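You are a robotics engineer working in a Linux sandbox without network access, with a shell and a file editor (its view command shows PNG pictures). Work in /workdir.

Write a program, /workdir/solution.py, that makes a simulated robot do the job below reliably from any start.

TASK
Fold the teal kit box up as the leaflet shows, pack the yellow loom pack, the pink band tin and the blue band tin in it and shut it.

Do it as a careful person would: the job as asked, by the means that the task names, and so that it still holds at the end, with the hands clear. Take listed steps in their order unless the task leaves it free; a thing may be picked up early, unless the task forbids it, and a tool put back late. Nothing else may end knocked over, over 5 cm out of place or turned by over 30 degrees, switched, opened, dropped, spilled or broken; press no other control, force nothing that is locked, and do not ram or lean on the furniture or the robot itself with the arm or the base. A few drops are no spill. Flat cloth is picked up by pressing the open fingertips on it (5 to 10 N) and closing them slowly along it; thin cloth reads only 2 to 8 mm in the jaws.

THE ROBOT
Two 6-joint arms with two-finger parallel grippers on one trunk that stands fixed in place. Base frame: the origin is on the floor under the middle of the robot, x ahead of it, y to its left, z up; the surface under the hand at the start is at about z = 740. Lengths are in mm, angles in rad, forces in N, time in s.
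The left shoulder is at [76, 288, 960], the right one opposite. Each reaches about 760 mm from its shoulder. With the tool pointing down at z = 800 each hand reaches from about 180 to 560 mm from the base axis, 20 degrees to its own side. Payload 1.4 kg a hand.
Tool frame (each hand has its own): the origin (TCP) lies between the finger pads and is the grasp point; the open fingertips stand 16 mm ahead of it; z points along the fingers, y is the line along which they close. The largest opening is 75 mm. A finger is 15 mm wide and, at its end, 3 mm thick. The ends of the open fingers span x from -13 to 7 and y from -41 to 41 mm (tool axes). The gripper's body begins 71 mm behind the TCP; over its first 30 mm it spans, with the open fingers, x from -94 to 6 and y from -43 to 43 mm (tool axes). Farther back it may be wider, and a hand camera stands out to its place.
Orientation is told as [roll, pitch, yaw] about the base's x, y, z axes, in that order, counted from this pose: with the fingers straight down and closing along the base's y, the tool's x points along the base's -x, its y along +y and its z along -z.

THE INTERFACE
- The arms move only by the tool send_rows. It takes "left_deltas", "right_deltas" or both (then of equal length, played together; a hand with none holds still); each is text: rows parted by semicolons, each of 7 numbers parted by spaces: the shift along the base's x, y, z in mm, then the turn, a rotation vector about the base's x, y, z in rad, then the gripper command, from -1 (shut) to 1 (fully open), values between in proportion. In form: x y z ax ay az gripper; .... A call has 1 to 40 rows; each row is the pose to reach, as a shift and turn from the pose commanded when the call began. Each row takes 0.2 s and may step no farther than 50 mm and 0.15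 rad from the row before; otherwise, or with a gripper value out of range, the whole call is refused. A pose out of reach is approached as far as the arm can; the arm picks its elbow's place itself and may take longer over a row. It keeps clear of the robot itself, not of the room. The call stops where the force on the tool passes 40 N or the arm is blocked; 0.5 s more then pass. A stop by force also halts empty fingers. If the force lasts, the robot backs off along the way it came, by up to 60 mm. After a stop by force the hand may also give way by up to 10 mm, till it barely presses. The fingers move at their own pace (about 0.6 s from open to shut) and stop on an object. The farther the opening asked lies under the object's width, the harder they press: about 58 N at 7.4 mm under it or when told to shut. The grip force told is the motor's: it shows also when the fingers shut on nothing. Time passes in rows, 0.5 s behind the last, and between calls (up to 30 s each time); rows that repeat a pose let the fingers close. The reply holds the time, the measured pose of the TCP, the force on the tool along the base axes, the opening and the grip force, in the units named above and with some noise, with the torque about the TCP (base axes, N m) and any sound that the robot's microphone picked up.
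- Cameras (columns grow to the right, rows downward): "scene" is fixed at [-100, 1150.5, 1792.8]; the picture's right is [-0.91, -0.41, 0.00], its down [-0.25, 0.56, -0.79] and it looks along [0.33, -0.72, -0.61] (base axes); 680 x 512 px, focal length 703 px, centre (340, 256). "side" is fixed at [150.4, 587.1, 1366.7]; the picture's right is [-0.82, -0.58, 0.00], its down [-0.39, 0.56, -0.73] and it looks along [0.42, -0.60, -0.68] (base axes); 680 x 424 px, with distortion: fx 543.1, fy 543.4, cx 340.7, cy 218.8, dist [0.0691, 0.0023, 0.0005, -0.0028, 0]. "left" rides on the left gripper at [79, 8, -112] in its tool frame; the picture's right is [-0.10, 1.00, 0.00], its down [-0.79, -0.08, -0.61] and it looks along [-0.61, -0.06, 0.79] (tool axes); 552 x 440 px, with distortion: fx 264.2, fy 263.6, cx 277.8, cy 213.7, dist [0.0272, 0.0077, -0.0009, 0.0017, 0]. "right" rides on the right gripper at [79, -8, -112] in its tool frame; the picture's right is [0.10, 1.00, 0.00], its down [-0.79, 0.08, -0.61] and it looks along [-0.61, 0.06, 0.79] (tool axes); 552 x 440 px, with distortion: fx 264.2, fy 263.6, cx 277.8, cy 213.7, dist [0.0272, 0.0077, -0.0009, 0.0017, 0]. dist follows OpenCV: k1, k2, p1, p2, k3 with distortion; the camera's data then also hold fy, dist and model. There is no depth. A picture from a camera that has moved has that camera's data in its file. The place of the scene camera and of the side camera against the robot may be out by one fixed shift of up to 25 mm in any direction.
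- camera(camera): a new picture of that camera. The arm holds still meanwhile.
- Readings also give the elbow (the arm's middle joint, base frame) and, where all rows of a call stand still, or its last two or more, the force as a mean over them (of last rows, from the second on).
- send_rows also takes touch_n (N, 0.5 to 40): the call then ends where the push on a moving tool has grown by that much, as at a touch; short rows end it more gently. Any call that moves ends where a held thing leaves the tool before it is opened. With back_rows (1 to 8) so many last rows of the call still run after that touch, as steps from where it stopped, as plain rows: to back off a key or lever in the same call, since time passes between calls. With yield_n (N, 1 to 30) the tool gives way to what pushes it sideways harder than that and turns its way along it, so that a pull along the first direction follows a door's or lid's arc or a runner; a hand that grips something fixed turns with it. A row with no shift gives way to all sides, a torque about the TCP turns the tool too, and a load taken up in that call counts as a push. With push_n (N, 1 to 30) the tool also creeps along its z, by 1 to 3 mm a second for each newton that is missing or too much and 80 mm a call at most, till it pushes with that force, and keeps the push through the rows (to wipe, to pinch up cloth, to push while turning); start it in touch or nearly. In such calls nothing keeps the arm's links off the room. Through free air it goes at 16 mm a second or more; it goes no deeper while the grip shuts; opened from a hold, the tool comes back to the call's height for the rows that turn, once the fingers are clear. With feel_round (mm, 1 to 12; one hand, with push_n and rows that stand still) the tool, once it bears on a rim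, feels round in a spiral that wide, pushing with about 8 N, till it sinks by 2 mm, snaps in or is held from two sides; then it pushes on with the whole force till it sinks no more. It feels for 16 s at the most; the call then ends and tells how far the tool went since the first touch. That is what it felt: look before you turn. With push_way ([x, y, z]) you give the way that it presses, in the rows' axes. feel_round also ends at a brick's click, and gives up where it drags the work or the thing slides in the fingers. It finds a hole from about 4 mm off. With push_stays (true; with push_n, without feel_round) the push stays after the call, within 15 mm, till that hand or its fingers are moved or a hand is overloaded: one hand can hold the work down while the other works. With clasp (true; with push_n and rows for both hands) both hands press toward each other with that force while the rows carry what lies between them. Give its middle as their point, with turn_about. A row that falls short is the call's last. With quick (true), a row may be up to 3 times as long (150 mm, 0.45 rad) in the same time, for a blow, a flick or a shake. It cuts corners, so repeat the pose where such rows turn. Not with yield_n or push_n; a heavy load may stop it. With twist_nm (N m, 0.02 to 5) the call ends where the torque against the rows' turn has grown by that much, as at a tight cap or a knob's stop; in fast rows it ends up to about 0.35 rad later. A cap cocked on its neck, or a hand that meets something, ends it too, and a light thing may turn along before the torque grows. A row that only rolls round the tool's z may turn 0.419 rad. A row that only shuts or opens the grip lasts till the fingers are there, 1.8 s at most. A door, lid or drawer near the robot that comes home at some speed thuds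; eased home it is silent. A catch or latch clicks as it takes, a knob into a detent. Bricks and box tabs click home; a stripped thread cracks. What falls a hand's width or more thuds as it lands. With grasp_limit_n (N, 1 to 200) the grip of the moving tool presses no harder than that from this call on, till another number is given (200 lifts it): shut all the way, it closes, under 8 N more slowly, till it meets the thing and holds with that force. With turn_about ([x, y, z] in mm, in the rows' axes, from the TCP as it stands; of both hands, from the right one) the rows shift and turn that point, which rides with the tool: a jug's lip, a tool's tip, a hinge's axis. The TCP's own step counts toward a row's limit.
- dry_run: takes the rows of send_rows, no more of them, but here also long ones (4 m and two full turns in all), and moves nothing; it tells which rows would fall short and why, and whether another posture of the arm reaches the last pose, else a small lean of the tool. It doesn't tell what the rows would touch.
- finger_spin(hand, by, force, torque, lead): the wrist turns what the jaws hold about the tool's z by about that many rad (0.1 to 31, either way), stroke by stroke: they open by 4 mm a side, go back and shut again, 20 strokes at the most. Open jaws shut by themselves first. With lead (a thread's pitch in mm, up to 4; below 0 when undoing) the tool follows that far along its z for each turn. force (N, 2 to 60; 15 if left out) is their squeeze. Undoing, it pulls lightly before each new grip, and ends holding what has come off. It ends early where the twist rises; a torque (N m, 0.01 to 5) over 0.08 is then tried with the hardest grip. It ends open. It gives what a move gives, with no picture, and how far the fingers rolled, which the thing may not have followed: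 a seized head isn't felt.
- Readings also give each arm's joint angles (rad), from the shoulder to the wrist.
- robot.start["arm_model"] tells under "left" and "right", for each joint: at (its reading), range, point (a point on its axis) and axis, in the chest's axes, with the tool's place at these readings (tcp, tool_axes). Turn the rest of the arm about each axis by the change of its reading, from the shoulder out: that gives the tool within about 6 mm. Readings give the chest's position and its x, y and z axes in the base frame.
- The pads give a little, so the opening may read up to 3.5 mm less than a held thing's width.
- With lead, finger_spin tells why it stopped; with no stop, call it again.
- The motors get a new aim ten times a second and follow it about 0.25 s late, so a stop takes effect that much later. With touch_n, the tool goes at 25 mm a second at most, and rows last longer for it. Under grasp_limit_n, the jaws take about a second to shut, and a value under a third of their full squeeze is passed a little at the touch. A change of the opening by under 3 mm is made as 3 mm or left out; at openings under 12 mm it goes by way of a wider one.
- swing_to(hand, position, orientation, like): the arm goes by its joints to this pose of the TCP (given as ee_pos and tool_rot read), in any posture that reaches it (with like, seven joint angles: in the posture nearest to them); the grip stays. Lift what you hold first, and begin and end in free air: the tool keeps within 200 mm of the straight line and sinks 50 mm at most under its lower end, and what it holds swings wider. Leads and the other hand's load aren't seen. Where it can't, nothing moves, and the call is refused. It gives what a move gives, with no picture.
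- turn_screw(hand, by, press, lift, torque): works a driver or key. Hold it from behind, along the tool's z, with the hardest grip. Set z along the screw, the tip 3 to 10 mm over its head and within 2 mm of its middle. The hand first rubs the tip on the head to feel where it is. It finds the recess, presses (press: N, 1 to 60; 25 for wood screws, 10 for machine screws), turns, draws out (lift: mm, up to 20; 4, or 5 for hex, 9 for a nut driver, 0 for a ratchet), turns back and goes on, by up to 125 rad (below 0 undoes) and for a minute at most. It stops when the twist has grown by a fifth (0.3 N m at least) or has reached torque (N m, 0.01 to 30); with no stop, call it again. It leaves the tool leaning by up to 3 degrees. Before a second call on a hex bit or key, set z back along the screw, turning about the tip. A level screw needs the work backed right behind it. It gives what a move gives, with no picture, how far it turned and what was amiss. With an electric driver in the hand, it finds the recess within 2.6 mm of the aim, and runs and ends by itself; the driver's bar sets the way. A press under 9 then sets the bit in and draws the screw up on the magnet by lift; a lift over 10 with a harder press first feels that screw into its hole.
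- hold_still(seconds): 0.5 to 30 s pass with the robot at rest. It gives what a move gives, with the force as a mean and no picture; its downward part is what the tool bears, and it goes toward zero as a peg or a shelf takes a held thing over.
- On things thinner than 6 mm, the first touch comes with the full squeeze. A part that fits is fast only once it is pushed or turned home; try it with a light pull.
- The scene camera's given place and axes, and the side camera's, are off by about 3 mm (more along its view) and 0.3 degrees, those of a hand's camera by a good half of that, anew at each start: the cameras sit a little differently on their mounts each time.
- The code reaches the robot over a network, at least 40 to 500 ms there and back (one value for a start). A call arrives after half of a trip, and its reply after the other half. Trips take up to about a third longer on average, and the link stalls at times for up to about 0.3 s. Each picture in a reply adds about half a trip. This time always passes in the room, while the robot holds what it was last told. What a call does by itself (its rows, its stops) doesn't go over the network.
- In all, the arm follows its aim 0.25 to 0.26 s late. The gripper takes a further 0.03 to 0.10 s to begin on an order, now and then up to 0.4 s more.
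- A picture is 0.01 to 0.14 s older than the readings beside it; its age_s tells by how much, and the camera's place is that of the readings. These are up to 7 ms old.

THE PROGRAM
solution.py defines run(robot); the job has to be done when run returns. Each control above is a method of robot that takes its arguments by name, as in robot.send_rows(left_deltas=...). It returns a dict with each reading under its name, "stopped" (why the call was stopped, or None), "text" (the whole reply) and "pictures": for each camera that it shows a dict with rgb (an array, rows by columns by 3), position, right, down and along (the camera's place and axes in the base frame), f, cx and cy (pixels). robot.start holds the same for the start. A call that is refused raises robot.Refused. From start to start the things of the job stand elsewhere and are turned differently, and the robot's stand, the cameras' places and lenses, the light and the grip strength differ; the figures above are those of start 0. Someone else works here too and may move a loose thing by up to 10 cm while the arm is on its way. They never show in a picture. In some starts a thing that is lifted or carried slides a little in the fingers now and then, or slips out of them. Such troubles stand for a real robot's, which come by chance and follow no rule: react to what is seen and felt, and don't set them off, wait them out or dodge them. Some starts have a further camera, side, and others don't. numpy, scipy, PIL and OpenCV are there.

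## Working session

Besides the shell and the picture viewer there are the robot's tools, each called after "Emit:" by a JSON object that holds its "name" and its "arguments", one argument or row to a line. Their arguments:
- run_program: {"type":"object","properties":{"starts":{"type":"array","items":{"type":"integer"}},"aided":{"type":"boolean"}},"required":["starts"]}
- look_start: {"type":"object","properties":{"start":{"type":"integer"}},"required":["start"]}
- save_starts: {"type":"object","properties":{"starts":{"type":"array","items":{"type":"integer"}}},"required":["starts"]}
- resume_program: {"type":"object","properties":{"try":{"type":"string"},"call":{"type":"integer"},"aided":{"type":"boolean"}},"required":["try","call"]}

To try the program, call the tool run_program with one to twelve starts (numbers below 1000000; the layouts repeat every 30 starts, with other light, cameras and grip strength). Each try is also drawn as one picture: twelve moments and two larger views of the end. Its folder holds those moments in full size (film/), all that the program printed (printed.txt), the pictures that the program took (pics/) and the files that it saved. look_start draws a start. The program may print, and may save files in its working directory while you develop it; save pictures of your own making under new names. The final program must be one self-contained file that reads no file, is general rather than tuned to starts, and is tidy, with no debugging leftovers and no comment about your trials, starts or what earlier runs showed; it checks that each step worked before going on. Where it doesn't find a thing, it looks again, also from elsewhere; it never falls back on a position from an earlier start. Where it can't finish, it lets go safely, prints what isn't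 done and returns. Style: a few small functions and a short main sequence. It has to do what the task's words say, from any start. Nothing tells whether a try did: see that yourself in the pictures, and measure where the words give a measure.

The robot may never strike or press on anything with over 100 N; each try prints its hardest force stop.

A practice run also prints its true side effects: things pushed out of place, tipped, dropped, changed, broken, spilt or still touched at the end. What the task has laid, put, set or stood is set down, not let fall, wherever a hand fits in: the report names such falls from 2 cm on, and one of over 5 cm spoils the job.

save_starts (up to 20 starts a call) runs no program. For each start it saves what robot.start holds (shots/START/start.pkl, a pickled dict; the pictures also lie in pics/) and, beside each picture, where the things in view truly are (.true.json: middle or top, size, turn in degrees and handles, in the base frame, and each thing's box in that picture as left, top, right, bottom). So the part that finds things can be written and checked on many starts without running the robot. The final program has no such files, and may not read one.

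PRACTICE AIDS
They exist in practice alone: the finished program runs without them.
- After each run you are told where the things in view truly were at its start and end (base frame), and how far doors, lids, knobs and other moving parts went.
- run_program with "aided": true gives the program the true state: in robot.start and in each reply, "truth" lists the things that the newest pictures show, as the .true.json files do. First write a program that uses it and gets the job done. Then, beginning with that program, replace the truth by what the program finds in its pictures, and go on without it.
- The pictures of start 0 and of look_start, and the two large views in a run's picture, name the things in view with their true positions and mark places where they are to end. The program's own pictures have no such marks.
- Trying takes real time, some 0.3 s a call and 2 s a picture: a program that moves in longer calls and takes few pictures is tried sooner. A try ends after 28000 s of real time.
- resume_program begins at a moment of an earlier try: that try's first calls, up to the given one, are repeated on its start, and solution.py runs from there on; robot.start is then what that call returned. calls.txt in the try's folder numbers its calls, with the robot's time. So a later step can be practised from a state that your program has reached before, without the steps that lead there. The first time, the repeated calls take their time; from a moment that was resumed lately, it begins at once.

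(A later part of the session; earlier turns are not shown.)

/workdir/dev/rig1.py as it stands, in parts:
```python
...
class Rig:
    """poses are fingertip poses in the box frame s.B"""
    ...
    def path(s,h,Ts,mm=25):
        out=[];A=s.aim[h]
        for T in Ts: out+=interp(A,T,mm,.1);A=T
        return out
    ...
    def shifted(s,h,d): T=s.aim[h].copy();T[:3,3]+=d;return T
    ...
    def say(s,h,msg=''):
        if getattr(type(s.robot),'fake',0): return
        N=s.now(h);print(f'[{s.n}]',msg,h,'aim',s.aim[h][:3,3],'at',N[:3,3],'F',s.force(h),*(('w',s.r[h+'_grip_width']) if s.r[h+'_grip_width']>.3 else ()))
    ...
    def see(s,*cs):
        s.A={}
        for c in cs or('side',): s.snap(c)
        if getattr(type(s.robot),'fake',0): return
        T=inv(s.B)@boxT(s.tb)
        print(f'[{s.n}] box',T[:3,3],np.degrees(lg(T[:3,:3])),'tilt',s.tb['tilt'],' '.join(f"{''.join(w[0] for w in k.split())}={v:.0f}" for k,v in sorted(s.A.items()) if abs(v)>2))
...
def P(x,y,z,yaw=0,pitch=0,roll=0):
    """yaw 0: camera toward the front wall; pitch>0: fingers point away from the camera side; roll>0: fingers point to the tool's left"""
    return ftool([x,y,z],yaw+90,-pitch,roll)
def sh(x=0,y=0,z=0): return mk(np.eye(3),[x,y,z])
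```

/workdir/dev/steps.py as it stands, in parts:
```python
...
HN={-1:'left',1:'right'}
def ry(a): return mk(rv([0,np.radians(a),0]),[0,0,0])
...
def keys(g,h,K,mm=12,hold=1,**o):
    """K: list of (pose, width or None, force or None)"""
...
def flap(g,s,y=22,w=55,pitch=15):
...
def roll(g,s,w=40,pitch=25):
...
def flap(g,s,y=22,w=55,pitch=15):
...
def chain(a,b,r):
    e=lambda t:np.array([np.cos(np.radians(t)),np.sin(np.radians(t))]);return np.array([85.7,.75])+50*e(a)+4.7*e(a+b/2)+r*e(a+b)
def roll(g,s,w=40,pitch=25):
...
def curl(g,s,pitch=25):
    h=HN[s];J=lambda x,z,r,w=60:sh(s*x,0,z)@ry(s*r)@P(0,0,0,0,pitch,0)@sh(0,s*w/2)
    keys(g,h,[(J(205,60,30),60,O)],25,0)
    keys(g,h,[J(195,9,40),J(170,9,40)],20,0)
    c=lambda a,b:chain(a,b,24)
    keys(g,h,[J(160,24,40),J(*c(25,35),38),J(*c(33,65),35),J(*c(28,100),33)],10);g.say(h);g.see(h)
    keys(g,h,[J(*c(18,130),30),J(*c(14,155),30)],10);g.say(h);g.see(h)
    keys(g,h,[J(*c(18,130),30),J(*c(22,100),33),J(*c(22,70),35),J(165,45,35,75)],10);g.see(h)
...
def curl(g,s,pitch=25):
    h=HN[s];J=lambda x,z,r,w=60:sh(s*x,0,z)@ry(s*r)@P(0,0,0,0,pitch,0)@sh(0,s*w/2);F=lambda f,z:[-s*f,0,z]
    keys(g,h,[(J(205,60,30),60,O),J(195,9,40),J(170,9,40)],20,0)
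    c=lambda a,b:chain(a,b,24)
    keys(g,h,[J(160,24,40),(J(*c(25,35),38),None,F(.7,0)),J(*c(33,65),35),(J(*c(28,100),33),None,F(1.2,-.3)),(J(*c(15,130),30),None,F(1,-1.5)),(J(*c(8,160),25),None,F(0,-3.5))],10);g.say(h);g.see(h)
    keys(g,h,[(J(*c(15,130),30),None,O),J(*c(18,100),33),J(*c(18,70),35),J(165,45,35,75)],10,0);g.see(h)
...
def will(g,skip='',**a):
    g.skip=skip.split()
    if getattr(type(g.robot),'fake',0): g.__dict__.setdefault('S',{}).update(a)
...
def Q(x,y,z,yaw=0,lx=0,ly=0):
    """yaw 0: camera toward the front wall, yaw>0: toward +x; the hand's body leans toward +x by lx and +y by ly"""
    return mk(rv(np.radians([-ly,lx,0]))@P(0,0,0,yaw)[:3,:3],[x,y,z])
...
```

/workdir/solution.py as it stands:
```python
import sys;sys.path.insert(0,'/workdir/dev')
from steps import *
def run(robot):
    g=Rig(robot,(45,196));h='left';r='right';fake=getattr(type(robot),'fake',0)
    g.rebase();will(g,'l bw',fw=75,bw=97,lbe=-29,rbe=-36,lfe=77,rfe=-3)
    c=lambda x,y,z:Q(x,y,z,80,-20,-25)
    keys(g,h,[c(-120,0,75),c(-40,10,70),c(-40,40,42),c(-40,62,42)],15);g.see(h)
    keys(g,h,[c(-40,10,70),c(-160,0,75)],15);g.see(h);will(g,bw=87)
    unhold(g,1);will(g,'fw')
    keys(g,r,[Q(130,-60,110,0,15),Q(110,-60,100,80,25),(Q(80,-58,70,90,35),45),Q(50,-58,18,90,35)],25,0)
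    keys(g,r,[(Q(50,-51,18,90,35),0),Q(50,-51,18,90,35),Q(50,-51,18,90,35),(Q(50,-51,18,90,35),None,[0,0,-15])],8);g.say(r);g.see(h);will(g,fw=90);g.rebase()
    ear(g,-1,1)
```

```bash
cd /workdir; ls runs/046_start19 runs/046_start19/pics | head -80; ls pics; tail -30 runs/046_start19/printed.txt; cat dev/kin.py dev/body.py dev/fake.py dev/show.py dev/util.py
```

```text
runs/046_start19:
calls.txt
film
film.png
pics
printed.txt
solution.py
st197.pkl
st198.pkl
st199.pkl
st200.pkl
st201.pkl
st202.pkl
st203.pkl
st204.pkl
st205.pkl
st206.pkl
st207.pkl
st208.pkl
st209.pkl
st210.pkl
st211.pkl
st212.pkl

runs/046_start19/pics:
245_left.json
245_left.png
247_left.json
247_left.png
249_left.json
249_left.png
254_left.json
254_left.png
256_left.json
256_left.png
258_left.json
258_left.png
260_left.json
260_left.png
262_left.json
262_left.png
a.png
b.png
m.png
[198] box [0. 0. 1.] [0. 0. 0.] tilt 0 bw=82 fw=75 lbe=-29 rbe=-37 rfe=-3
[200] box [0. 0. 1.] [0. 0. 0.] tilt 0 bw=82 fw=75 lfe=77 rbe=-37 rfe=-3
[203]  right aim [ 50. -51.  18.] at [ 51.7 -56.9  14.7] F [ -1.    1.1 -14.2] w 1.2
[204] box [-1.9 -2.1  1. ] [0. 0. 1.] tilt 0 fw=91 lbe=-29 lfe=77 rfe=-3
[206] box [0. 0. 1.] [0. 0. 0.] tilt 0 bw=83 fw=91 lbe=-29 rfe=-3
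[207] ear left aim [-104.   22.   16.] at [-105.    25.2   17.4] F [ 0.5 -0.1 -0.5]
[208] box [0. 0. 1.] [0. 0. 0.] tilt 0 fw=91 lbe=60 lfe=77 rfe=-3
[209] ear left aim [-61.  28.  16.] at [-62.2  27.1  16.8] F [ 1.1  0.6 -1. ]
[210] box [0. 0. 1.] [0. 0. 0.] tilt 0 bw=87 fw=91 lbe=132 lfe=77 rfe=-3
[212] box [0. 0. 1.] [0. 0. 0.] tilt 0 fw=91 lbe=67 lfe=77 rfe=-3
import numpy as np
from scipy.spatial.transform import Rotation as Rot
R0=np.diag([-1.,1,-1])
JI=[0,1,3,4,5,6]
def mk(R,p):
    T=np.eye(4);T[:3,:3]=R;T[:3,3]=p;return T
def inv(T): return mk(T[:3,:3].T,-T[:3,:3].T@T[:3,3])
def rv(v):
    v=np.asarray(v,float);a=np.linalg.norm(v)
    if a<1e-12: return np.eye(3)
    x,y,z=v/a;K=np.array([[0,-z,y],[z,0,-x],[-y,x,0]]);return np.eye(3)+np.sin(a)*K+(1-np.cos(a))*K@K
def lg(R): return Rot.from_matrix(R).as_rotvec()
def read(r,h): return mk(Rot.from_euler('xyz',r[h+'_tool_rot']).as_matrix()@R0,r[h+'_ee_pos'])
def tool(p,roll=0,pitch=0,yaw=0): return mk(Rot.from_euler('xyz',[roll,pitch,yaw],degrees=True).as_matrix()@R0,p)
def ftool(p,yaw=0,pitch=0,roll=0): return mk(Rot.from_euler('ZYX',[yaw,pitch,roll],degrees=True).as_matrix()@R0,p)
class Kin:
    def __init__(s,m,chest=(0,0,960)):
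        s.at=np.array(m['at'])[JI];s.rng=np.array(m['range'])[JI];s.pt=np.array(m['point'])[JI]+chest
        s.ax=np.array(m['axis'])[JI];s.ax/=np.linalg.norm(s.ax,axis=1)[:,None]
        U,_,V=np.linalg.svd(np.array(m['tool_axes']).T);s.T0=mk(U@V,np.array(m['tcp'])+chest)
    def fk(s,q,full=False):
        T=np.eye(4);A=[];P=[]
        for i in range(6):
            A.append(T[:3,:3]@s.ax[i]);P.append(T[:3,:3]@s.pt[i]+T[:3,3])
            R=rv(s.ax[i]*(q[i]-s.at[i]));T=T@mk(R,s.pt[i]-R@s.pt[i])
        T=T@s.T0
        return (T,np.array(A),np.array(P)) if full else T
    def jac(s,q):
        T,A,P=s.fk(q,True);return T,np.vstack([np.cross(A,T[:3,3]-P).T,A.T])
    def ik(s,G,q=None,clip=False):
        q=np.array(s.at if q is None else q,float)
        for _ in range(60):
            T,J=s.jac(q);e=np.r_[G[:3,3]-T[:3,3],200*lg(G[:3,:3]@T[:3,:3].T)];J[3:]*=200
            if np.linalg.norm(e)<.02: break
            d=np.linalg.solve(J.T@J+25*np.eye(6),J.T@e);q+=d*min(1,.4/np.abs(d).max())
            if clip:q=np.clip(q,*s.rng.T)
        return q,np.linalg.norm(e)
    def margin(s,q): return np.minimum(q-s.rng[:,0],s.rng[:,1]-q)
import numpy as np,cv2
from kin import *
from util import proj,camT
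from scipy.spatial import ConvexHull
def boxp(x,y,z): return np.array([[a,b,c] for a in x for b in y for c in z],float)
def cyl(a,b,r,n=10):
    a,b=np.array(a,float),np.array(b,float);d=(b-a)/np.linalg.norm(b-a);u=np.cross(d,[.3,.5,.8]);u/=np.linalg.norm(u);v=np.cross(d,u)
    c=r*(np.cos(t:=np.arange(n)*2*np.pi/n)[:,None]*u+np.sin(t)[:,None]*v);return np.vstack([a+c,b+c])
def hand(w,side):
    out={}
    for s in(1,-1):
        F=np.vstack([boxp((-5,6),(0,3),(16,)),boxp((-45,6),(0,22),(-60,)),boxp((-45,6),(0,22),(-71,))]);F[:,1]=(F[:,1]+w/2)*s;out['f%d'%s]=F
    out['palm']=boxp((-94,6),(-43,43),(-71,-101))
    out['motor']=cyl((-44,0,-100),(-44,0,-150),33)
    out['rod']=cyl((-15,0,-112),(80,8*side,-116),7)
    out['cam']=boxp((68,96),(8*side-12,8*side+12),(-128,-104))
    return out
def draw(im,p,C,parts,col):
    for V in parts:
        uv=proj(p,C,V).astype(np.float32);cv2.polylines(im,[(cv2.convexHull(uv)*16).astype(np.int32)],True,col,1,cv2.LINE_AA,4)
def tf(T,V): return V@T[:3,:3].T+T[:3,3]
def line(a,b,r,n): return np.c_[np.linspace(a,b,n),np.linspace(*(r if np.ndim(r) else (r,r)),n)]
def spheres(K,q,w,side):
    T,A,P=K.fk(q,True);S=[]
    for s in(1,-1):
        S+=[line((0,s*(w/2+1.5),13),(-5,s*(w/2+10),-62),(4,11),6),line((-8,s*(w/2+3),0),(-38,s*(w/2+10),-62),(5,11),5)]
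    S+=[line((x,-30,-86),(x,30,-86),15,4) for x in(-9,-32,-56,-79)]
    S+=[line((-44,0,-115),(-44,0,-175),33,3),line((-10,0,-135),(78,8*side,-125),8,6),[[83,8*side,-122,18]]]
    S=np.vstack(S);S[:,:3]=tf(T,S[:,:3]);c=tf(T,np.array([-44,0,-166.]))
    return np.vstack([S,line(c+A[4]*40,c+A[4]*72,36,2),line(P[3]-A[3]*15,P[3]+A[3]*15,38,2),line(P[3],P[2],33,7),line(P[2],P[1],35,7)])
def gap(a,b): return (np.linalg.norm(a[:,None,:3]-b[None,:,:3],axis=2)-a[:,3:]-b[:,3]).min()
def beam(a,x=150,z0=850,z1=900):
    a=a[:-4];return (np.hypot(np.maximum(a[:,0]-x,0),np.maximum(np.maximum(z0-a[:,2],a[:,2]-z1),0))-a[:,3]).min()
"""python3 dev/fake.py START [run call]: kinematic check of solution.py"""
import sys,os,pickle,glob;sys.path.insert(0,'/workdir/dev')
from kin import *
import body,util
H=('left','right')
class Fake:
    fake=True
    class Refused(Exception): pass
    def __init__(s,n,st=None):
        S=util.start(n);s.K={h:Kin(S['arm_model'][h]) for h in H};s.T={h:read(S,h) for h in H};s.q={h:s.K[h].at for h in H};s.w={h:75 for h in H};s.n=0;s.t=0
        s.q0={};s.truth=list(util.truth(n).values());s.dq={h:np.zeros(6) for h in H}
        if st:
            s.T=dict(st['cmd']);s.n=st['n'];s.truth=[st['tb']];s.w={h:(st['g'][h]+1)*37.5 for h in H};s.dq=st['dq']
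            s.q={h:s.K[h].ik(s.T[h],st.get('qq',s.q)[h])[0] for h in H};s.first=True;s.q0=st['qq']
        s.start={**S,**s.out()}
    def out(s):
        o=dict(stopped=None,text='clock',truth=s.truth,clock=s.t)
        for h in H:
            j=np.zeros(7);j[JI]=s.q[h]
            o.update({h+'_ee_pos':s.T[h][:3,3],h+'_tool_rot':Rot.from_matrix(s.T[h][:3,:3]@R0).as_euler('xyz'),h+'_joint angles':j,h+'_wrist_force':np.zeros(3),h+'_ft_torque':np.zeros(3),h+'_grip_width':s.w[h],h+'_finger_force':0})
        return o
    def send_rows(s,**k):
        R={h:np.array([r.split() for r in k[h+'_deltas'].split(';')],float) for h in H if h+'_deltas' in k};C=dict(s.T);s.n+=1;m=[999,999,999]
        for i in range(len(next(iter(R.values())))):
            s.t+=.2
            for h in R:
                r=R[h][i];T=mk(rv(r[3:6])@C[h][:3,:3],C[h][:3,3]+r[:3])
                assert np.linalg.norm(T[:3,3]-s.T[h][:3,3])<50 and np.linalg.norm(lg(T[:3,:3]@s.T[h][:3,:3].T))<.15,('step',s.n,i)
                s.T[h]=T;s.q0.pop(h,0);s.q[h]=s.K[h].ik(T,s.q[h])[0];s.w[h]=(r[6]+1)*37.5
            S=[body.spheres(s.K[h],s.q0.get(h,s.q[h])+s.dq[h],s.w[h],d) for h,d in zip(H,(1,-1))]
            m=np.minimum(m,[body.gap(*S),min(map(body.beam,S)),min((a[22:,2]-a[22:,3]).min() for a in S)-740])
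        s.t+=.7
        if (m<[25,18,8]).any(): print(f'   #{s.n} arms {m[0]:.0f} beam {m[1]:.0f} table {m[2]:.0f}')
        return s.out()
    def camera(s,camera): s.n+=1;return dict(truth=s.truth,pictures={camera:None})
    def hold_still(s,seconds): s.n+=1;return s.out()
if __name__=='__main__':
    import runpy
    st=pickle.load(open(glob.glob(f'/workdir/runs/{int(sys.argv[2]):03d}*')[0]+f'/st{sys.argv[3]}.pkl','rb')) if len(sys.argv)>2 else None
    os.makedirs('/tmp/fk',exist_ok=True);os.chdir('/tmp/fk');r=Fake(int(sys.argv[1]),st)
    runpy.run_path('/workdir/solution.py')['run'](r);print('ok',r.n,'calls',round(r.t),'s')
import sys;sys.path.insert(0,'/workdir/dev')
from util import *
import os
run=sorted(glob.glob('/workdir/runs/*'))[-1] if len(sys.argv)<2 or sys.argv[1]=='-' else glob.glob(f'/workdir/runs/{sys.argv[1]}*')[0]
pat=sys.argv[2] if len(sys.argv)>2 else ''
sl=sys.argv[3] if len(sys.argv)>3 else ':'
fs=[f for f in sorted(glob.glob(run+'/pics/*.png')) if any(p in os.path.basename(f) for p in pat.split(',')) and not os.path.basename(f).startswith('000')]
fs=eval(f'fs[{sl}]');fs=fs if isinstance(fs,list) else [fs]
ims=[]
for f in fs:
    p=loadpic(f);im=p['rgb']
    if p['f']<300: im=im[::-1,::-1][100:].copy()
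    else:
        c=proj(p,camT(p),np.array(eval(os.environ.get('C','[345,20,770]')),float));d=np.linalg.norm(p['position']-[345,20,770]);r=int(p['f']/d*float(os.environ.get('R',210)))
        im=cv2.resize(cv2.getRectSubPix(im,(2*r,int(2*r*340/552)),tuple(map(float,c))),(552,340),interpolation=cv2.INTER_CUBIC)
    cv2.putText(im,os.path.basename(f)[:-4],(3,14),0,.5,(255,255,0),1);ims.append(im)
n=int(sys.argv[4]) if len(sys.argv)>4 else 3
montage(ims,n,'/workdir/pics/a.png',float(sys.argv[5]) if len(sys.argv)>5 else .85);print(run,len(fs))
import json,glob,pickle,numpy as np,cv2
from scipy.spatial.transform import Rotation as Rot
def loadpic(path):
    p=json.load(open(path[:-4]+'.json')); p={k:(np.array(v) if isinstance(v,list) else v) for k,v in p.items()}
    p['rgb']=cv2.imread(path)[:,:,::-1].copy(); return p
def truth(s):
    T={}
    for f in sorted(glob.glob(f'/workdir/shots/{s}/pics/*.true.json')):
        for t in json.load(open(f))['things']: T[t['name']]=t
    return T
def start(s): return pickle.load(open(f'/workdir/shots/{s}/start.pkl','rb'))
def Kd(p): return np.array([[p['f'],0,p['cx']],[0,p.get('fy',p['f']),p['cy']],[0,0,1.]]),np.array(p.get('dist',[0,0,0,0,0]),float)
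def camT(p):
    T=np.eye(4);M=np.array([p['right'],p['down'],p['along']]).T
    U,_,V=np.linalg.svd(M);T[:3,:3]=U@V;T[:3,3]=p['position'];return T
def proj(p,Tcam,P):
    q=(np.asarray(P,float)-Tcam[:3,3])@Tcam[:3,:3]
    x=q[...,0]/q[...,2];y=q[...,1]/q[...,2];K,d=Kd(p);r=x*x+y*y;k=1+d[0]*r+d[1]*r*r+d[4]*r**3
    return np.stack([K[0,0]*(x*k+2*d[2]*x*y+d[3]*(r+2*x*x))+K[0,2],K[1,1]*(y*k+d[2]*(r+2*y*y)+2*d[3]*x*y)+K[1,2]],-1)
def boxT(t):
    T=np.eye(4);T[:3,:3]=Rot.from_euler('z',t['yaw'],degrees=True).as_matrix();T[:3,3]=t['centre'];return T
def rect(p,Tcam,x0,x1,y0,y1,s,z=0.75):
    X,Y=np.meshgrid(np.arange(x0,x1,1/s),np.arange(y1,y0,-1/s))
    uv=proj(p,Tcam,np.stack([X,Y,X*0+z],-1)).astype(np.float32)
    return cv2.remap(p['rgb'],uv[...,0],uv[...,1],cv2.INTER_CUBIC)
def montage(ims,n,path,f=1):
    h=max(i.shape[0] for i in ims);w=max(i.shape[1] for i in ims)
    ims=[np.pad(i,((0,h-i.shape[0]),(0,w-i.shape[1]),(0,0))) for i in ims]
    while len(ims)%n: ims.append(ims[0]*0)
    M=np.vstack([np.hstack(ims[i:i+n]) for i in range(0,len(ims),n)])
    if f!=1: M=cv2.resize(M,None,fx=f,fy=f,interpolation=cv2.INTER_AREA if f<1 else cv2.INTER_CUBIC)
    cv2.imwrite(path,M[:,:,::-1])
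```

View /workdir/start0/pics/000_side.png

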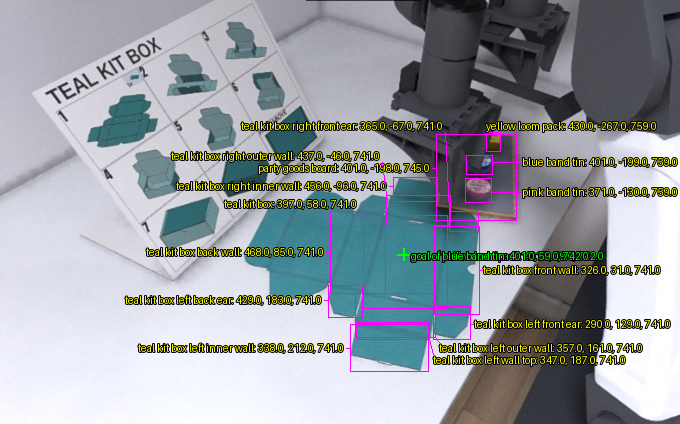

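```bash
cd /workdir; cat > solution.py <<'E'
import sys;sys.path.insert(0,'/workdir/dev')
from steps import *
def run(robot):
    g=Rig(robot,(46,212));h='left';r='right';fake=getattr(type(robot),'fake',0)
    will(g,'low lwt liw',fw=91,bw=87,lbe=67,rbe=-36,lfe=77,rfe=-3)
    keys(g,h,[Q(-190,15,90,40,-15,-5)],25,0)
    flap(g,-1,pitch=25)
    curl(g,-1,38)
    roll(g,-1,38)
E
python3 dev/fake.py 19 46 212
```

```text
   @216 l/llw/palm:1
edge -3.0 -2.0
   @217 l/llw/palm:-0
   @221 l/tf/palm:-4
   @224 l/tf/palm:-4
   @232 l/lfe/f1:-0
   @235 l/lfe/f1:-1
   @237 l/lfe/f1:-5
   @239 l/lfe/f1:-5
   @241 l/lfe/f1:-7 l/lfe/f-1:2
   @244 l/lfe/f1:-5
ok 246 calls 42 s
```

Emit:
{"name": "resume_program", "arguments": {
  "try": "046_start19",
  "call": 212,
  "aided": true
}}

```text
start 19: the program ran to its end; ended at 391 s after 49 calls; force stops 0; side effects: kit box front is still touched; picture: runs/047_start19/film.png
truly, at the start (base frame, mm): teal kit box middle [334.0, 22.0, 741.0], turned -115.0 degrees; yellow loom pack middle [396.0, -427.0, 758.0], turned 152.0 degrees; teal kit box inside top [338.0, 20.0, 742.0], turned -115.0 degrees; pink band tin middle [467.0, -295.0, 757.0], turned 152.0 degrees; blue band tin middle [431.0, -361.0, 757.0], turned 152.0 degrees; teal kit box front wall middle [266.0, 53.0, 741.0], turned to 0.0 degrees (shut 90.0, open 0.0); teal kit box right front ear middle [223.0, -43.0, 741.0], turned to -0.0 degrees (shut 90.0, open 0.0); teal kit box right outer wall middle [288.0, -79.0, 741.0], turned to -0.0 degrees (shut 90.0, open 0.0); teal kit box right wall top middle [277.0, -104.0, 741.0], turned to -0.0 degrees (shut 90.0, open 0.0); teal kit box right inner wall middle [265.0, -128.0,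 741.0], turned to -0.0 degrees (shut 90.0, open 0.0); teal kit box right back ear middle [358.0, -105.0, 741.0], turned to 0.0 degrees (shut 90.0, open 0.0); teal kit box back wall middle [403.0, -10.0, 741.0], turned to -0.0 degrees (shut 90.0, open 0.0); teal kit box left front ear middle [311.0, 149.0, 741.0], turned to -0.0 degrees (shut 90.0, open 0.0); teal kit box left outer wall middle [381.0, 123.0, 741.0], turned to -0.0 degrees (shut 90.0, open 0.0); party goods board middle [431.0, -361.0, 744.0], turned 152.0 degrees; teal kit box left wall top middle [392.0, 148.0, 741.0], turned to -0.0 degrees (shut 90.0, open 0.0)
truly, at the end (base frame, mm): teal kit box middle [378.0, 77.0, 741.0], turned -94.0 degrees; yellow loom pack middle [396.0, -427.0, 758.0], turned 152.0 degrees; teal kit box inside top [382.0, 77.0, 742.0], turned -94.0 degrees; pink band tin middle [467.0, -295.0, 757.0], turned 152.0 degrees; blue band tin middle [431.0, -361.0, 757.0], turned 152.0 degrees; teal kit box right front ear middle [319.0, -24.0, 764.0], turned to -3.3 degrees (shut 90.0, open 0.0); teal kit box front wall middle [328.0, 81.0, 766.0], turned to 91.5 degrees (shut 90.0, open 0.0); teal kit box right outer wall middle [370.0, -34.0, 741.0], turned to 0.1 degrees (shut 90.0, open 0.0); teal kit box left lid wing middle [449.0, 168.0, 842.0], turned to -0.6 degrees (shut 90.0, open 0.0); teal kit box left front ear middle [352.0, 176.0, 764.0], turned to 52.5 degrees (shut 90.0, open 0.0); teal kit box right wall top middle [368.0, -61.0, 741.0], turned to -0.4 degrees (shut 90.0, open 0.0); teal kit box left back ear middle [418.0, 166.0, 766.0], turned to 67.4 degrees (shut 90.0, open 0.0); teal kit box left inner wall middle [388.0, 218.0, 770.0], turned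 to 2.2 degrees (shut 90.0, open 0.0); teal kit box left outer wall middle [386.0, 188.0, 741.0], turned to 0.0 degrees (shut 90.0, open 0.0); teal kit box lid middle [441.0, 72.0, 840.0], turned to -2.4 degrees (shut 90.0, open 0.0); teal kit box right inner wall middle [366.0, -88.0, 741.0], turned to 0.4 degrees (shut 90.0, open 0.0)
truly, parts that move: teal kit box front wall turns from 90 (shut) to 0 (open) degrees: 0 at the start, 0 to 91.5 on the way, 91.5 at the end; teal kit box right front ear turns from 90 (shut) to 0 (open) degrees: -0 at the start, -3.3 to -0 on the way, -3.3 at the end; teal kit box right outer wall turns from 90 (shut) to 0 (open) degrees: -0 at the start, -0 to 0.2 on the way, 0.1 at the end; teal kit box right wall top turns from 90 (shut) to 0 (open) degrees: -0 at the start, -0.4 to -0 on the way, -0.4 at the end; teal kit box right inner wall turns from 90 (shut) to 0 (open) degrees: -0 at the start, -0 to 0.4 on the way, 0.4 at the end; teal kit box right back ear turns from 90 (shut) to 0 (open) degrees: 0 at the start, -36.7 to 0 on the way, -35.6 at the end; teal kit box back wall turns from 90 (shut) to 0 (open) degrees: -0 at the start, -0 to 97.5 on the way, 84 at the end; teal kit box left front ear turns from 90 (shut) to 0 (open) degrees: -0 at the start, -0 to 90.6 on the way, 52.5 at the end
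edge 1.0 -0.4
[218] box [0.9 1.1 1. ] [ 0.  0. -1.] tilt 0 fw=91 lbe=67 lfe=77 rfe=-3
edge -2.1 0.0
[223] box [0.9 1.1 1. ] [ 0.  0. -1.] tilt 0 fw=91 lbe=67 lfe=77 rfe=-3
edge -1.5 -0.3
[228] box [0.9 1.1 1. ] [ 0.  0. -1.] tilt 0 fw=91 lbe=67 lfe=77 rfe=-3
edge -3.9 -0.5
[233] box [0.9 1.1 1. ] [ 0.  0. -1.] tilt 0 fw=91 lbe=67 lfe=77 liw=14 low=6 lwt=20 rfe=-3
[234]  left aim [-115.4   21.4   72. ] at [-109.8   20.5   71.2] F [-0.3 -0.1  0.8] w 54.9
[235] box [0.9 1.1 1. ] [ 0.  0. -1.] tilt 0 fw=91 lbe=67 lfe=77 lwt=8 rfe=-3
[236]  left aim [-45.5  21.4  66. ] at [-46.9  20.1  65.4] F [ 0.1 -0.1 -0.1] w 54.9
[238] box [0.9 1.1 1. ] [ 0.  0. -1.] tilt 0 bw=82 fw=91 lbe=67 lfe=77 l=-2 rfe=-3
[241] box [0.9 1.1 1. ] [ 0.  0. -1.] tilt 0 bw=82 fw=91 lbe=67 lfe=77 lwt=8 rbe=-36 rfe=-3
[243]  left aim [-84.7   0.   30.1] at [-86.6  -5.3  24.9] F [-0.8 -1.7 -0.3] w 60.9
[244] box [1.9 2.1 1. ] [ 0.  0. -2.] tilt 0 fw=91 lbe=91 lfe=91 liw=9 lwt=151 rfe=-3
[246] box [1.9 2.1 1. ] [ 0.  0. -1.] tilt 0 fw=92 lbe=67 lfe=77 liw=2 lwt=77 rfe=-3
[247]  left aim [-60.7   0.   64.6] at [-55.4  -2.9  66.1] F [-0.8 -1.2  1.3] w 74.7
[249] box [1.9 2.1 1. ] [ 0.  0. -1.] tilt 0 fw=91 lbe=68 lfe=90 liw=2 lwt=78 l=-2 rfe=-3
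[250]  left aim [-69.2   0.   42.5] at [-61.1  -2.   45. ] F [-0.  -0.3 -0.8] w 39.3
[251] box [1.9 2.1 1. ] [ 0.  0. -1.] tilt 0 bw=84 fw=92 lbe=67 lfe=75 liw=2 lwt=77 rfe=-3
[252]  left aim [-73.7   0.   24.5] at [-69.7   2.1  25.5] F [ 0.3 -0.9 -0.8] w 28.2
[253] box [1.9 2.1 1. ] [ 0.  0. -1.] tilt 0 bw=84 fw=92 lbe=67 lfe=62 liw=2 lwt=77 rfe=-3
[254]  left aim [-79.9   0.   18.1] at [-78.   -0.6  18.2] F [-0.1 -0.1 -2.4] w 15.9
[255] box [1.9 2.1 1. ] [ 0.  0. -1.] tilt 0 bw=84 fw=92 lbe=67 lfe=35 liw=2 lwt=77 rfe=-3
[256]  left aim [-83.5   0.   14. ] at [-80.7   1.2  14.8] F [-0.3 -0.4 -1.6]
[258] box [1.9 2.1 1. ] [ 0.  0. -1.] tilt 0 bw=84 fw=92 lbe=67 lfe=42 liw=2 lwt=77 rfe=-3
[261] box [1.9 2.1 1. ] [ 0.  0. -1.] tilt 0 fw=92 lbe=67 lfe=52 liw=2 l=-2 rfe=-3
```

```bash
cd /workdir; C=[378,150,790] R=170 python3 dev/show.py - scene,left 3:18 3 .7
```

```text
/workdir/runs/047_start19 15
```

View /workdir/pics/a.png

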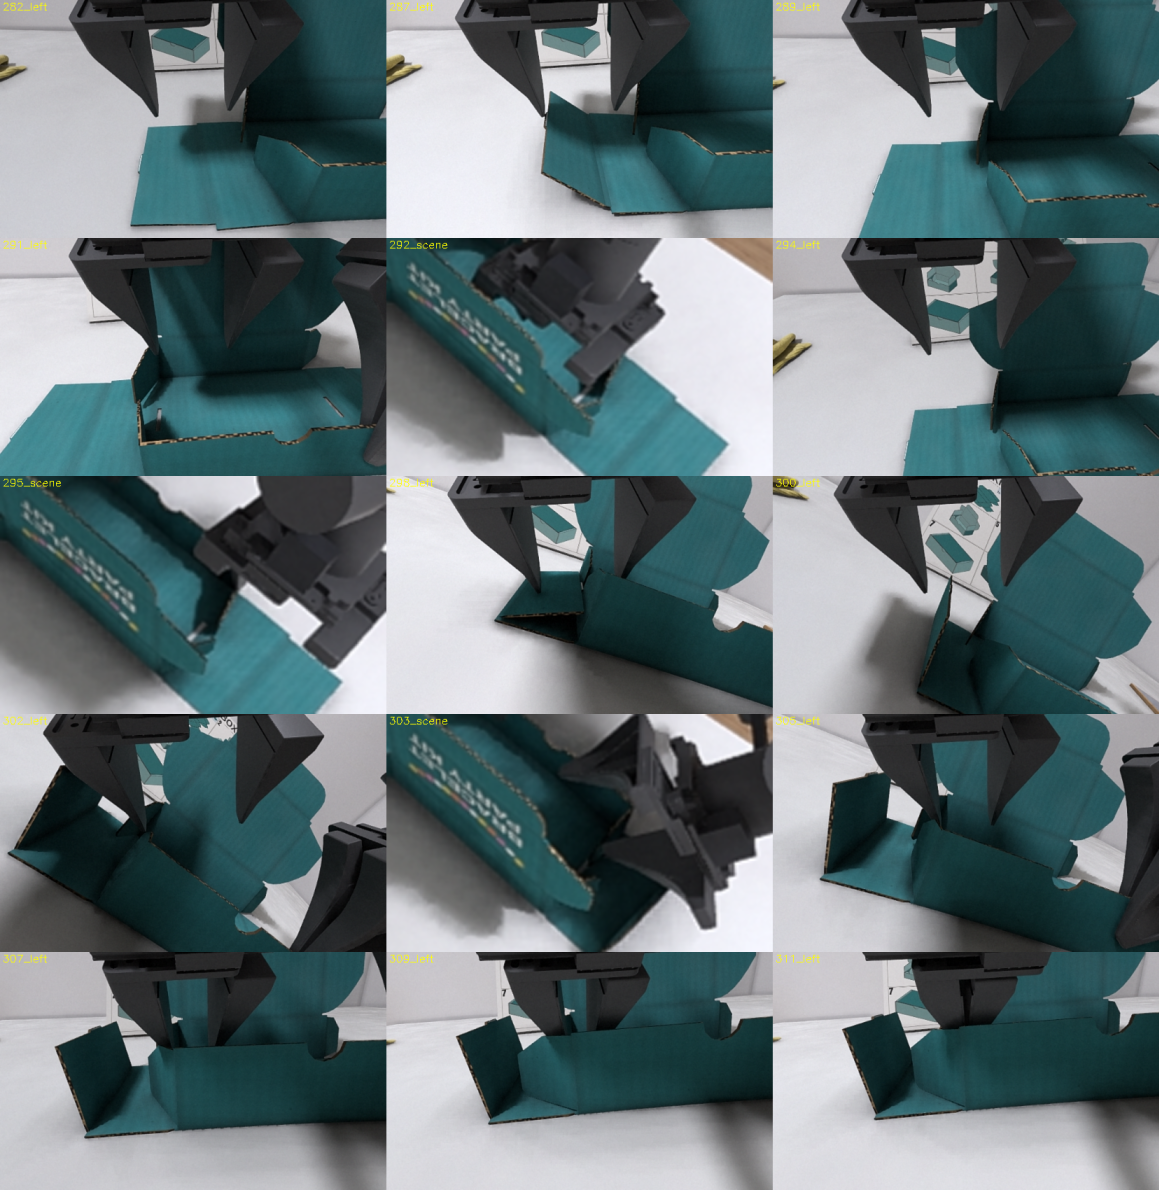

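```bash
cd /workdir; cat >> dev/steps.py <<'E'
def roll(g,s,o,pitch=35):
    h=HN[s];A=g.aim[o];I=lambda x,z,r,w=0,f=0,fz=0,y=0:(sh(s*x,y,z)@ry(s*r)@P(0,0,0,0,pitch,0)@sh(0,-s*w/2),w,[-s*f,0,fz])
    will(g,'low lwt liw row rwt riw')
    keys(g,h,[I(215,60,35),I(205,8,45)],25,0)
    keys(g,o,[(A,None,O),sh(-s*85,0,6)@ry(-s*5)@sh(s*85)@A],8);g.see(h)
    keys(g,h,[I(178,7,45)],10,0);g.see(h)
    keys(g,o,[A,(A,None,[0,0,-15])],8);g.see(h)
    c=lambda a,b,r=30:chain(a,b,r)
    keys(g,h,[I(165,25,45),I(*c(30,18),45,0,.5,.5),I(*c(50,28),42,0,1),I(*c(70,35),35,0,1.3)],12);g.say(h);g.see(h)
    keys(g,h,[I(*c(88,45),30,20,1.5,-.5),I(*c(91,70),30,42,1,-1.5)],10);g.say(h);g.see(h)
    keys(g,h,[I(53,50,30,42,.5,-2)],10);g.say(h);g.see(h)
    keys(g,h,[I(55,35,20,36,0,-2)],8);g.say(h);g.see(h)
    keys(g,h,[I(66,24,10,22,0,-1.5)],8);g.say(h);g.see(h)
    keys(g,h,[I(76,18,0,13,0,-1)],6);g.say(h);g.see(h)
    keys(g,h,[I(83.5,18,0,0,0,-1)],6,hold=3);g.say(h);g.see(h,'scene')
    keys(g,h,[(g.aim[h],g.r[h+'_grip_width']+18,O),g.aim[h],g.shifted(h,[0,0,80])],15);g.see(h,'scene')
E
cat > solution.py <<'E'
import sys;sys.path.insert(0,'/workdir/dev')
from steps import *
def run(robot):
    g=Rig(robot,(46,212));h='left';r='right';fake=getattr(type(robot),'fake',0)
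    will(g,'low lwt liw',fw=91,bw=87,lbe=67,rbe=-36,lfe=77,rfe=-3)
    keys(g,h,[Q(-190,15,90,40,-15,-5)],25,0)
    roll(g,-1,r)
E
python3 dev/fake.py 19 46 212
```

```text
   @215 r/fw/f1:-2 r/fw/f-1:-1 r/rfe/f1:2 r/rfe/f-1:2
   @219 r/fw/f1:-2 r/fw/f-1:-1 r/rfe/f1:2 r/rfe/f-1:2
   @223 l/lfe/f1:4
   @225 l/lfe/f1:-3
   @227 l/lfe/f1:-3
   @229 l/lfe/f1:-4
   @231 l/lfe/f1:-5
   @233 l/lfe/f1:-6 l/lfe/f-1:3
   @236 l/lfe/f1:-5
ok 238 calls 26 s
```

Emit:
{"name": "resume_program", "arguments": {
  "try": "046_start19",
  "call": 212,
  "aided": true
}}

```text
start 19: the program ran to its end; ended at 353 s after 26 calls; force stops 0; side effects: kit box front is still touched; picture: runs/048_start19/film.png
truly, at the start (base frame, mm): teal kit box middle [334.0, 22.0, 741.0], turned -115.0 degrees; yellow loom pack middle [396.0, -427.0, 758.0], turned 152.0 degrees; teal kit box inside top [338.0, 20.0, 742.0], turned -115.0 degrees; pink band tin middle [467.0, -295.0, 757.0], turned 152.0 degrees; blue band tin middle [431.0, -361.0, 757.0], turned 152.0 degrees; teal kit box front wall middle [266.0, 53.0, 741.0], turned to 0.0 degrees (shut 90.0, open 0.0); teal kit box right front ear middle [223.0, -43.0, 741.0], turned to -0.0 degrees (shut 90.0, open 0.0); teal kit box right outer wall middle [288.0, -79.0, 741.0], turned to -0.0 degrees (shut 90.0, open 0.0); teal kit box right wall top middle [277.0, -104.0, 741.0], turned to -0.0 degrees (shut 90.0, open 0.0); teal kit box right inner wall middle [265.0, -128.0, 741.0], turned to -0.0 degrees (shut 90.0, open 0.0); teal kit box right back ear middle [358.0, -105.0, 741.0], turned to 0.0 degrees (shut 90.0, open 0.0); teal kit box back wall middle [403.0, -10.0, 741.0], turned to -0.0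 degrees (shut 90.0, open 0.0); teal kit box left front ear middle [311.0, 149.0, 741.0], turned to -0.0 degrees (shut 90.0, open 0.0); teal kit box left outer wall middle [381.0, 123.0, 741.0], turned to -0.0 degrees (shut 90.0, open 0.0); party goods board middle [431.0, -361.0, 744.0], turned 152.0 degrees; teal kit box left wall top middle [392.0, 148.0, 741.0], turned to -0.0 degrees (shut 90.0, open 0.0)
truly, at the end (base frame, mm): teal kit box middle [379.0, 76.0, 741.0], turned -94.0 degrees; yellow loom pack middle [396.0, -427.0, 758.0], turned 152.0 degrees; teal kit box inside top [383.0, 76.0, 742.0], turned -94.0 degrees; pink band tin middle [467.0, -295.0, 757.0], turned 152.0 degrees; blue band tin middle [431.0, -361.0, 757.0], turned 152.0 degrees; teal kit box right front ear middle [321.0, -26.0, 764.0], turned to -3.3 degrees (shut 90.0, open 0.0); teal kit box front wall middle [329.0, 79.0, 766.0], turned to 90.6 degrees (shut 90.0, open 0.0); teal kit box left lid wing middle [444.0, 168.0, 842.0], turned to 0.4 degrees (shut 90.0, open 0.0); teal kit box right outer wall middle [372.0, -35.0, 741.0], turned to 0.9 degrees (shut 90.0, open 0.0); teal kit box left front ear middle [355.0, 166.0, 764.0], turned to 77.2 degrees (shut 90.0, open 0.0); teal kit box right wall top middle [371.0, -62.0, 742.0], turned to 0.7 degrees (shut 90.0, open 0.0); teal kit box left back ear middle [417.0, 166.0, 766.0], turned to 67.4 degrees (shut 90.0, open 0.0); teal kit box lid middle [438.0, 73.0, 841.0], turned to -2.0 degrees (shut 90.0, open 0.0); teal kit box left outer wall middle [386.0, 187.0, 741.0], turned to -0.0 degrees (shut 90.0, open 0.0); teal kit box right inner wall middle [369.0, -88.0, 743.0], turned to 0.5 degrees (shut 90.0, open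 0.0); teal kit box back wall middle [432.0, 73.0, 766.0], turned to 86.6 degrees (shut 90.0, open 0.0)
truly, parts that move: teal kit box front wall turns from 90 (shut) to 0 (open) degrees: 0 at the start, 0 to 91.4 on the way, 90.6 at the end; teal kit box right front ear turns from 90 (shut) to 0 (open) degrees: -0 at the start, -3.3 to -0 on the way, -3.3 at the end; teal kit box right outer wall turns from 90 (shut) to 0 (open) degrees: -0 at the start, -0 to 3.4 on the way, 0.9 at the end; teal kit box right wall top turns from 90 (shut) to 0 (open) degrees: -0 at the start, -0.4 to 0.7 on the way, 0.7 at the end; teal kit box right inner wall turns from 90 (shut) to 0 (open) degrees: -0 at the start, -0 to 0.5 on the way, 0.5 at the end; teal kit box right back ear turns from 90 (shut) to 0 (open) degrees: 0 at the start, -35.7 to 0 on the way, -35.4 at the end; teal kit box back wall turns from 90 (shut) to 0 (open) degrees: -0 at the start, -0 to 86.6 on the way, 86.6 at the end; teal kit box left front ear turns from 90 (shut) to 0 (open) degrees: -0 at the start, -0 to 89.3 on the way, 77.2 at the end
[216] box [ 1.9  1.1 10. ] [0. 0. 0.] tilt 5 bw=87 fw=90 rbe=-35 rfe=-3 row=3
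[218] box [ 1.9  1.1 10. ] [0. 0. 0.] tilt 5 bw=87 fw=90 lbe=67 lfe=77 rfe=-3 row=3
[220] box [2.8 3.2 1. ] [ 0.  0. -1.] tilt 0 bw=87 fw=91 lbe=67 lfe=77 liw=2 low=5 lwt=2 rfe=-3
[221]  left aim [-95.2   0.   81.4] at [-91.2  -1.8  84.1] F [ 1.3  1.1 -1.6]
[222] box [2.8 3.2 1. ] [ 0.  0. -1.] tilt 0 fw=90 lbe=67 lfe=77 lwt=24 rfe=-3
[223]  left aim [-71.9   0.   53.8] at [-71.1  -6.   49.8] F [ 0.8  0.7 -1.3] w 42.0
[224] box [2.8 3.2 1. ] [ 0.  0. -1.] tilt 0 bw=87 fw=91 lbe=67 lfe=77 lwt=24 rfe=-3
[225]  left aim [-71.2   0.   39.5] at [-73.6 -10.2  31.8] F [ 0.9  0.9 -1.2] w 42.0
[226] box [2.8 3.2 1. ] [ 0.  0. -1.] tilt 0 bw=87 fw=91 lbe=67 lfe=77 lwt=24 rfe=-3
[227]  left aim [-71.9   0.   28.8] at [-77.3 -10.6  21.1] F [ 0.9  1.  -2.5] w 36.0
[228] box [2.8 3.2 1. ] [ 0.  0. -1.] tilt 0 bw=87 fw=91 lbe=67 lfe=77 lwt=24 rfe=-3
[229]  left aim [-76.8   0.   22.1] at [-81.   -7.2  16.9] F [ 0.2 -0.  -0.5] w 22.2
[230] box [2.8 3.2 1. ] [ 0.  0. -1.] tilt 0 bw=87 fw=91 lbe=67 lfe=77 lwt=24 rfe=-3
[231]  left aim [-82.5   0.   18. ] at [-84.9  -4.6  14.1] F [-0.1 -0.2  0.8] w 13.2
[232] box [2.8 3.2 1. ] [ 0.  0. -1.] tilt 0 bw=87 fw=91 lbe=67 lfe=78 lwt=24 rfe=-3
[233]  left aim [-83.5   0.   18. ] at [-83.   -4.4  13.9] F [-0.5 -0.2  1.3] w 0.9
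[235] box [2.8 3.2 1. ] [ 0.  0. -1.] tilt 0 bw=87 fw=91 lbe=67 lfe=89 lwt=24 rfe=-3
[238] box [2.8 3.2 1. ] [ 0.  0. -1.] tilt 0 bw=87 fw=91 lbe=67 lfe=77 rfe=-3
```

```bash
cd /workdir; C=[378,150,790] R=170 python3 dev/show.py - scene,left 0:6 3 .7
```

```text
/workdir/runs/048_start19 6
```

View /workdir/pics/a.png

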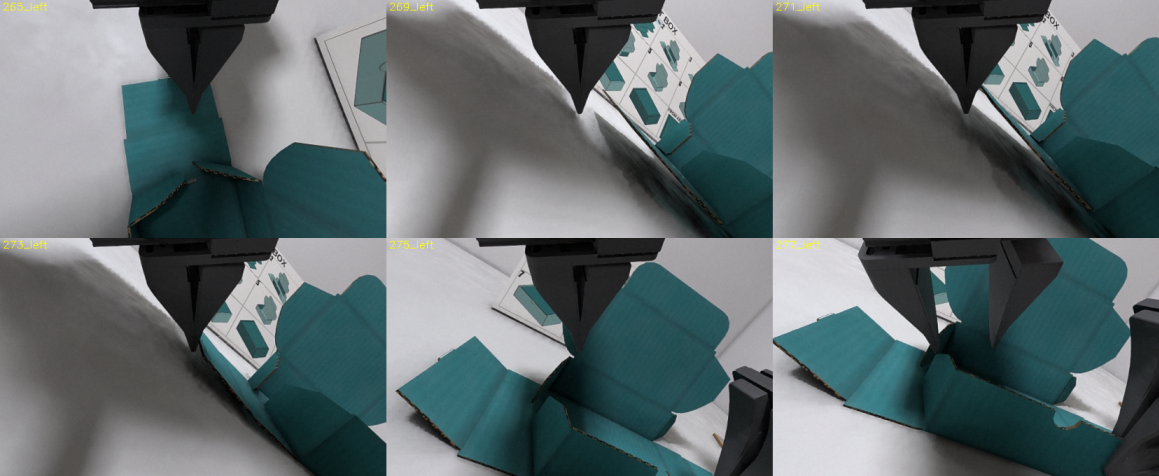

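```bash
cd /workdir; cat >> dev/steps.py <<'E'
def ear(g,s,t,flat=True,wmin=6,ln=42):
    h=HN[s];n='lr'[s>0]+'fb'[t>0]+'e';will(g,n+' '+n[1]+'w')
    p=lambda x,y,w=0,z=22:(Q(s*x,t*(y+w/2),z,-s*90,s*ln,0),w)
    if flat: keys(g,h,[p(170,95,0,60),p(114,95),p(116,55),p(114,36),p(108,26)],12,0)
    else: keys(g,h,[p(150,26,45,50)],20,0)
    keys(g,h,[p(106,26,45),p(61,26,45)],10);g.see(h)
    keys(g,h,[p(61,51.5-wmin,wmin)],6,2);g.say(h,'ear');g.see(h)
    keys(g,h,[p(61,26,45),p(110,26,45),p(150,26,45,50)],12);g.see(h);will(g,**{n:88})
E
cat > solution.py <<'E'
import sys;sys.path.insert(0,'/workdir/dev')
from steps import *
def run(robot):
    g=Rig(robot,(46,212));h='left';r='right';fake=getattr(type(robot),'fake',0)
    will(g,'',fw=91,bw=87,lbe=67,rbe=-36,lfe=77,rfe=-3)
    ear(g,-1,1,False);ear(g,-1,-1,False)
    keys(g,h,[Q(-190,15,90,40,-15,-5)],25,0)
    roll(g,-1,r)
E
python3 dev/fake.py 19 46 212
```

```text
   @214 l/llw/palm:-1
   @216 l/llw/palm:-1 l/llw/f-1:-5 l/l/f-1:0
   @218 l/l/f-1:2 l/llw/f-1:-1 l/llw/palm:-1
   @229 r/fw/f1:-2 r/fw/f-1:-1 r/rfe/f1:2 r/rfe/f-1:2
   @233 r/fw/f1:-2 r/fw/f-1:-1 r/rfe/f1:2 r/rfe/f-1:2
   @239 l/lfe/f1:1
   @241 l/lfe/f1:1 l/lbe/f1:3
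   @243 l/lfe/f1:1 l/lbe/f1:2
   @245 l/lfe/f1:2 l/lbe/f1:3
   @247 l/lfe/f1:-2 l/lfe/f-1:-0 l/lbe/f1:1 l/lbe/f-1:1
   @250 l/lfe/f1:2 l/lbe/f1:2
ok 252 calls 48 s
```

```bash
cd /workdir; sed -i 's/wmin=6,ln=42/wmin=6,ln=45/' dev/steps.py; python3 dev/fake.py 19 46 212 | head -5
```

```text
   @214 l/llw/palm:3
   @216 l/llw/palm:3 l/llw/f-1:-3 l/l/f-1:2
   @218 l/l/f-1:2 l/llw/f-1:0 l/llw/palm:3
   @229 r/fw/f1:-2 r/fw/f-1:-1 r/rfe/f1:2 r/rfe/f-1:2
   @233 r/fw/f1:-2 r/fw/f-1:-1 r/rfe/f1:2 r/rfe/f-1:2
```

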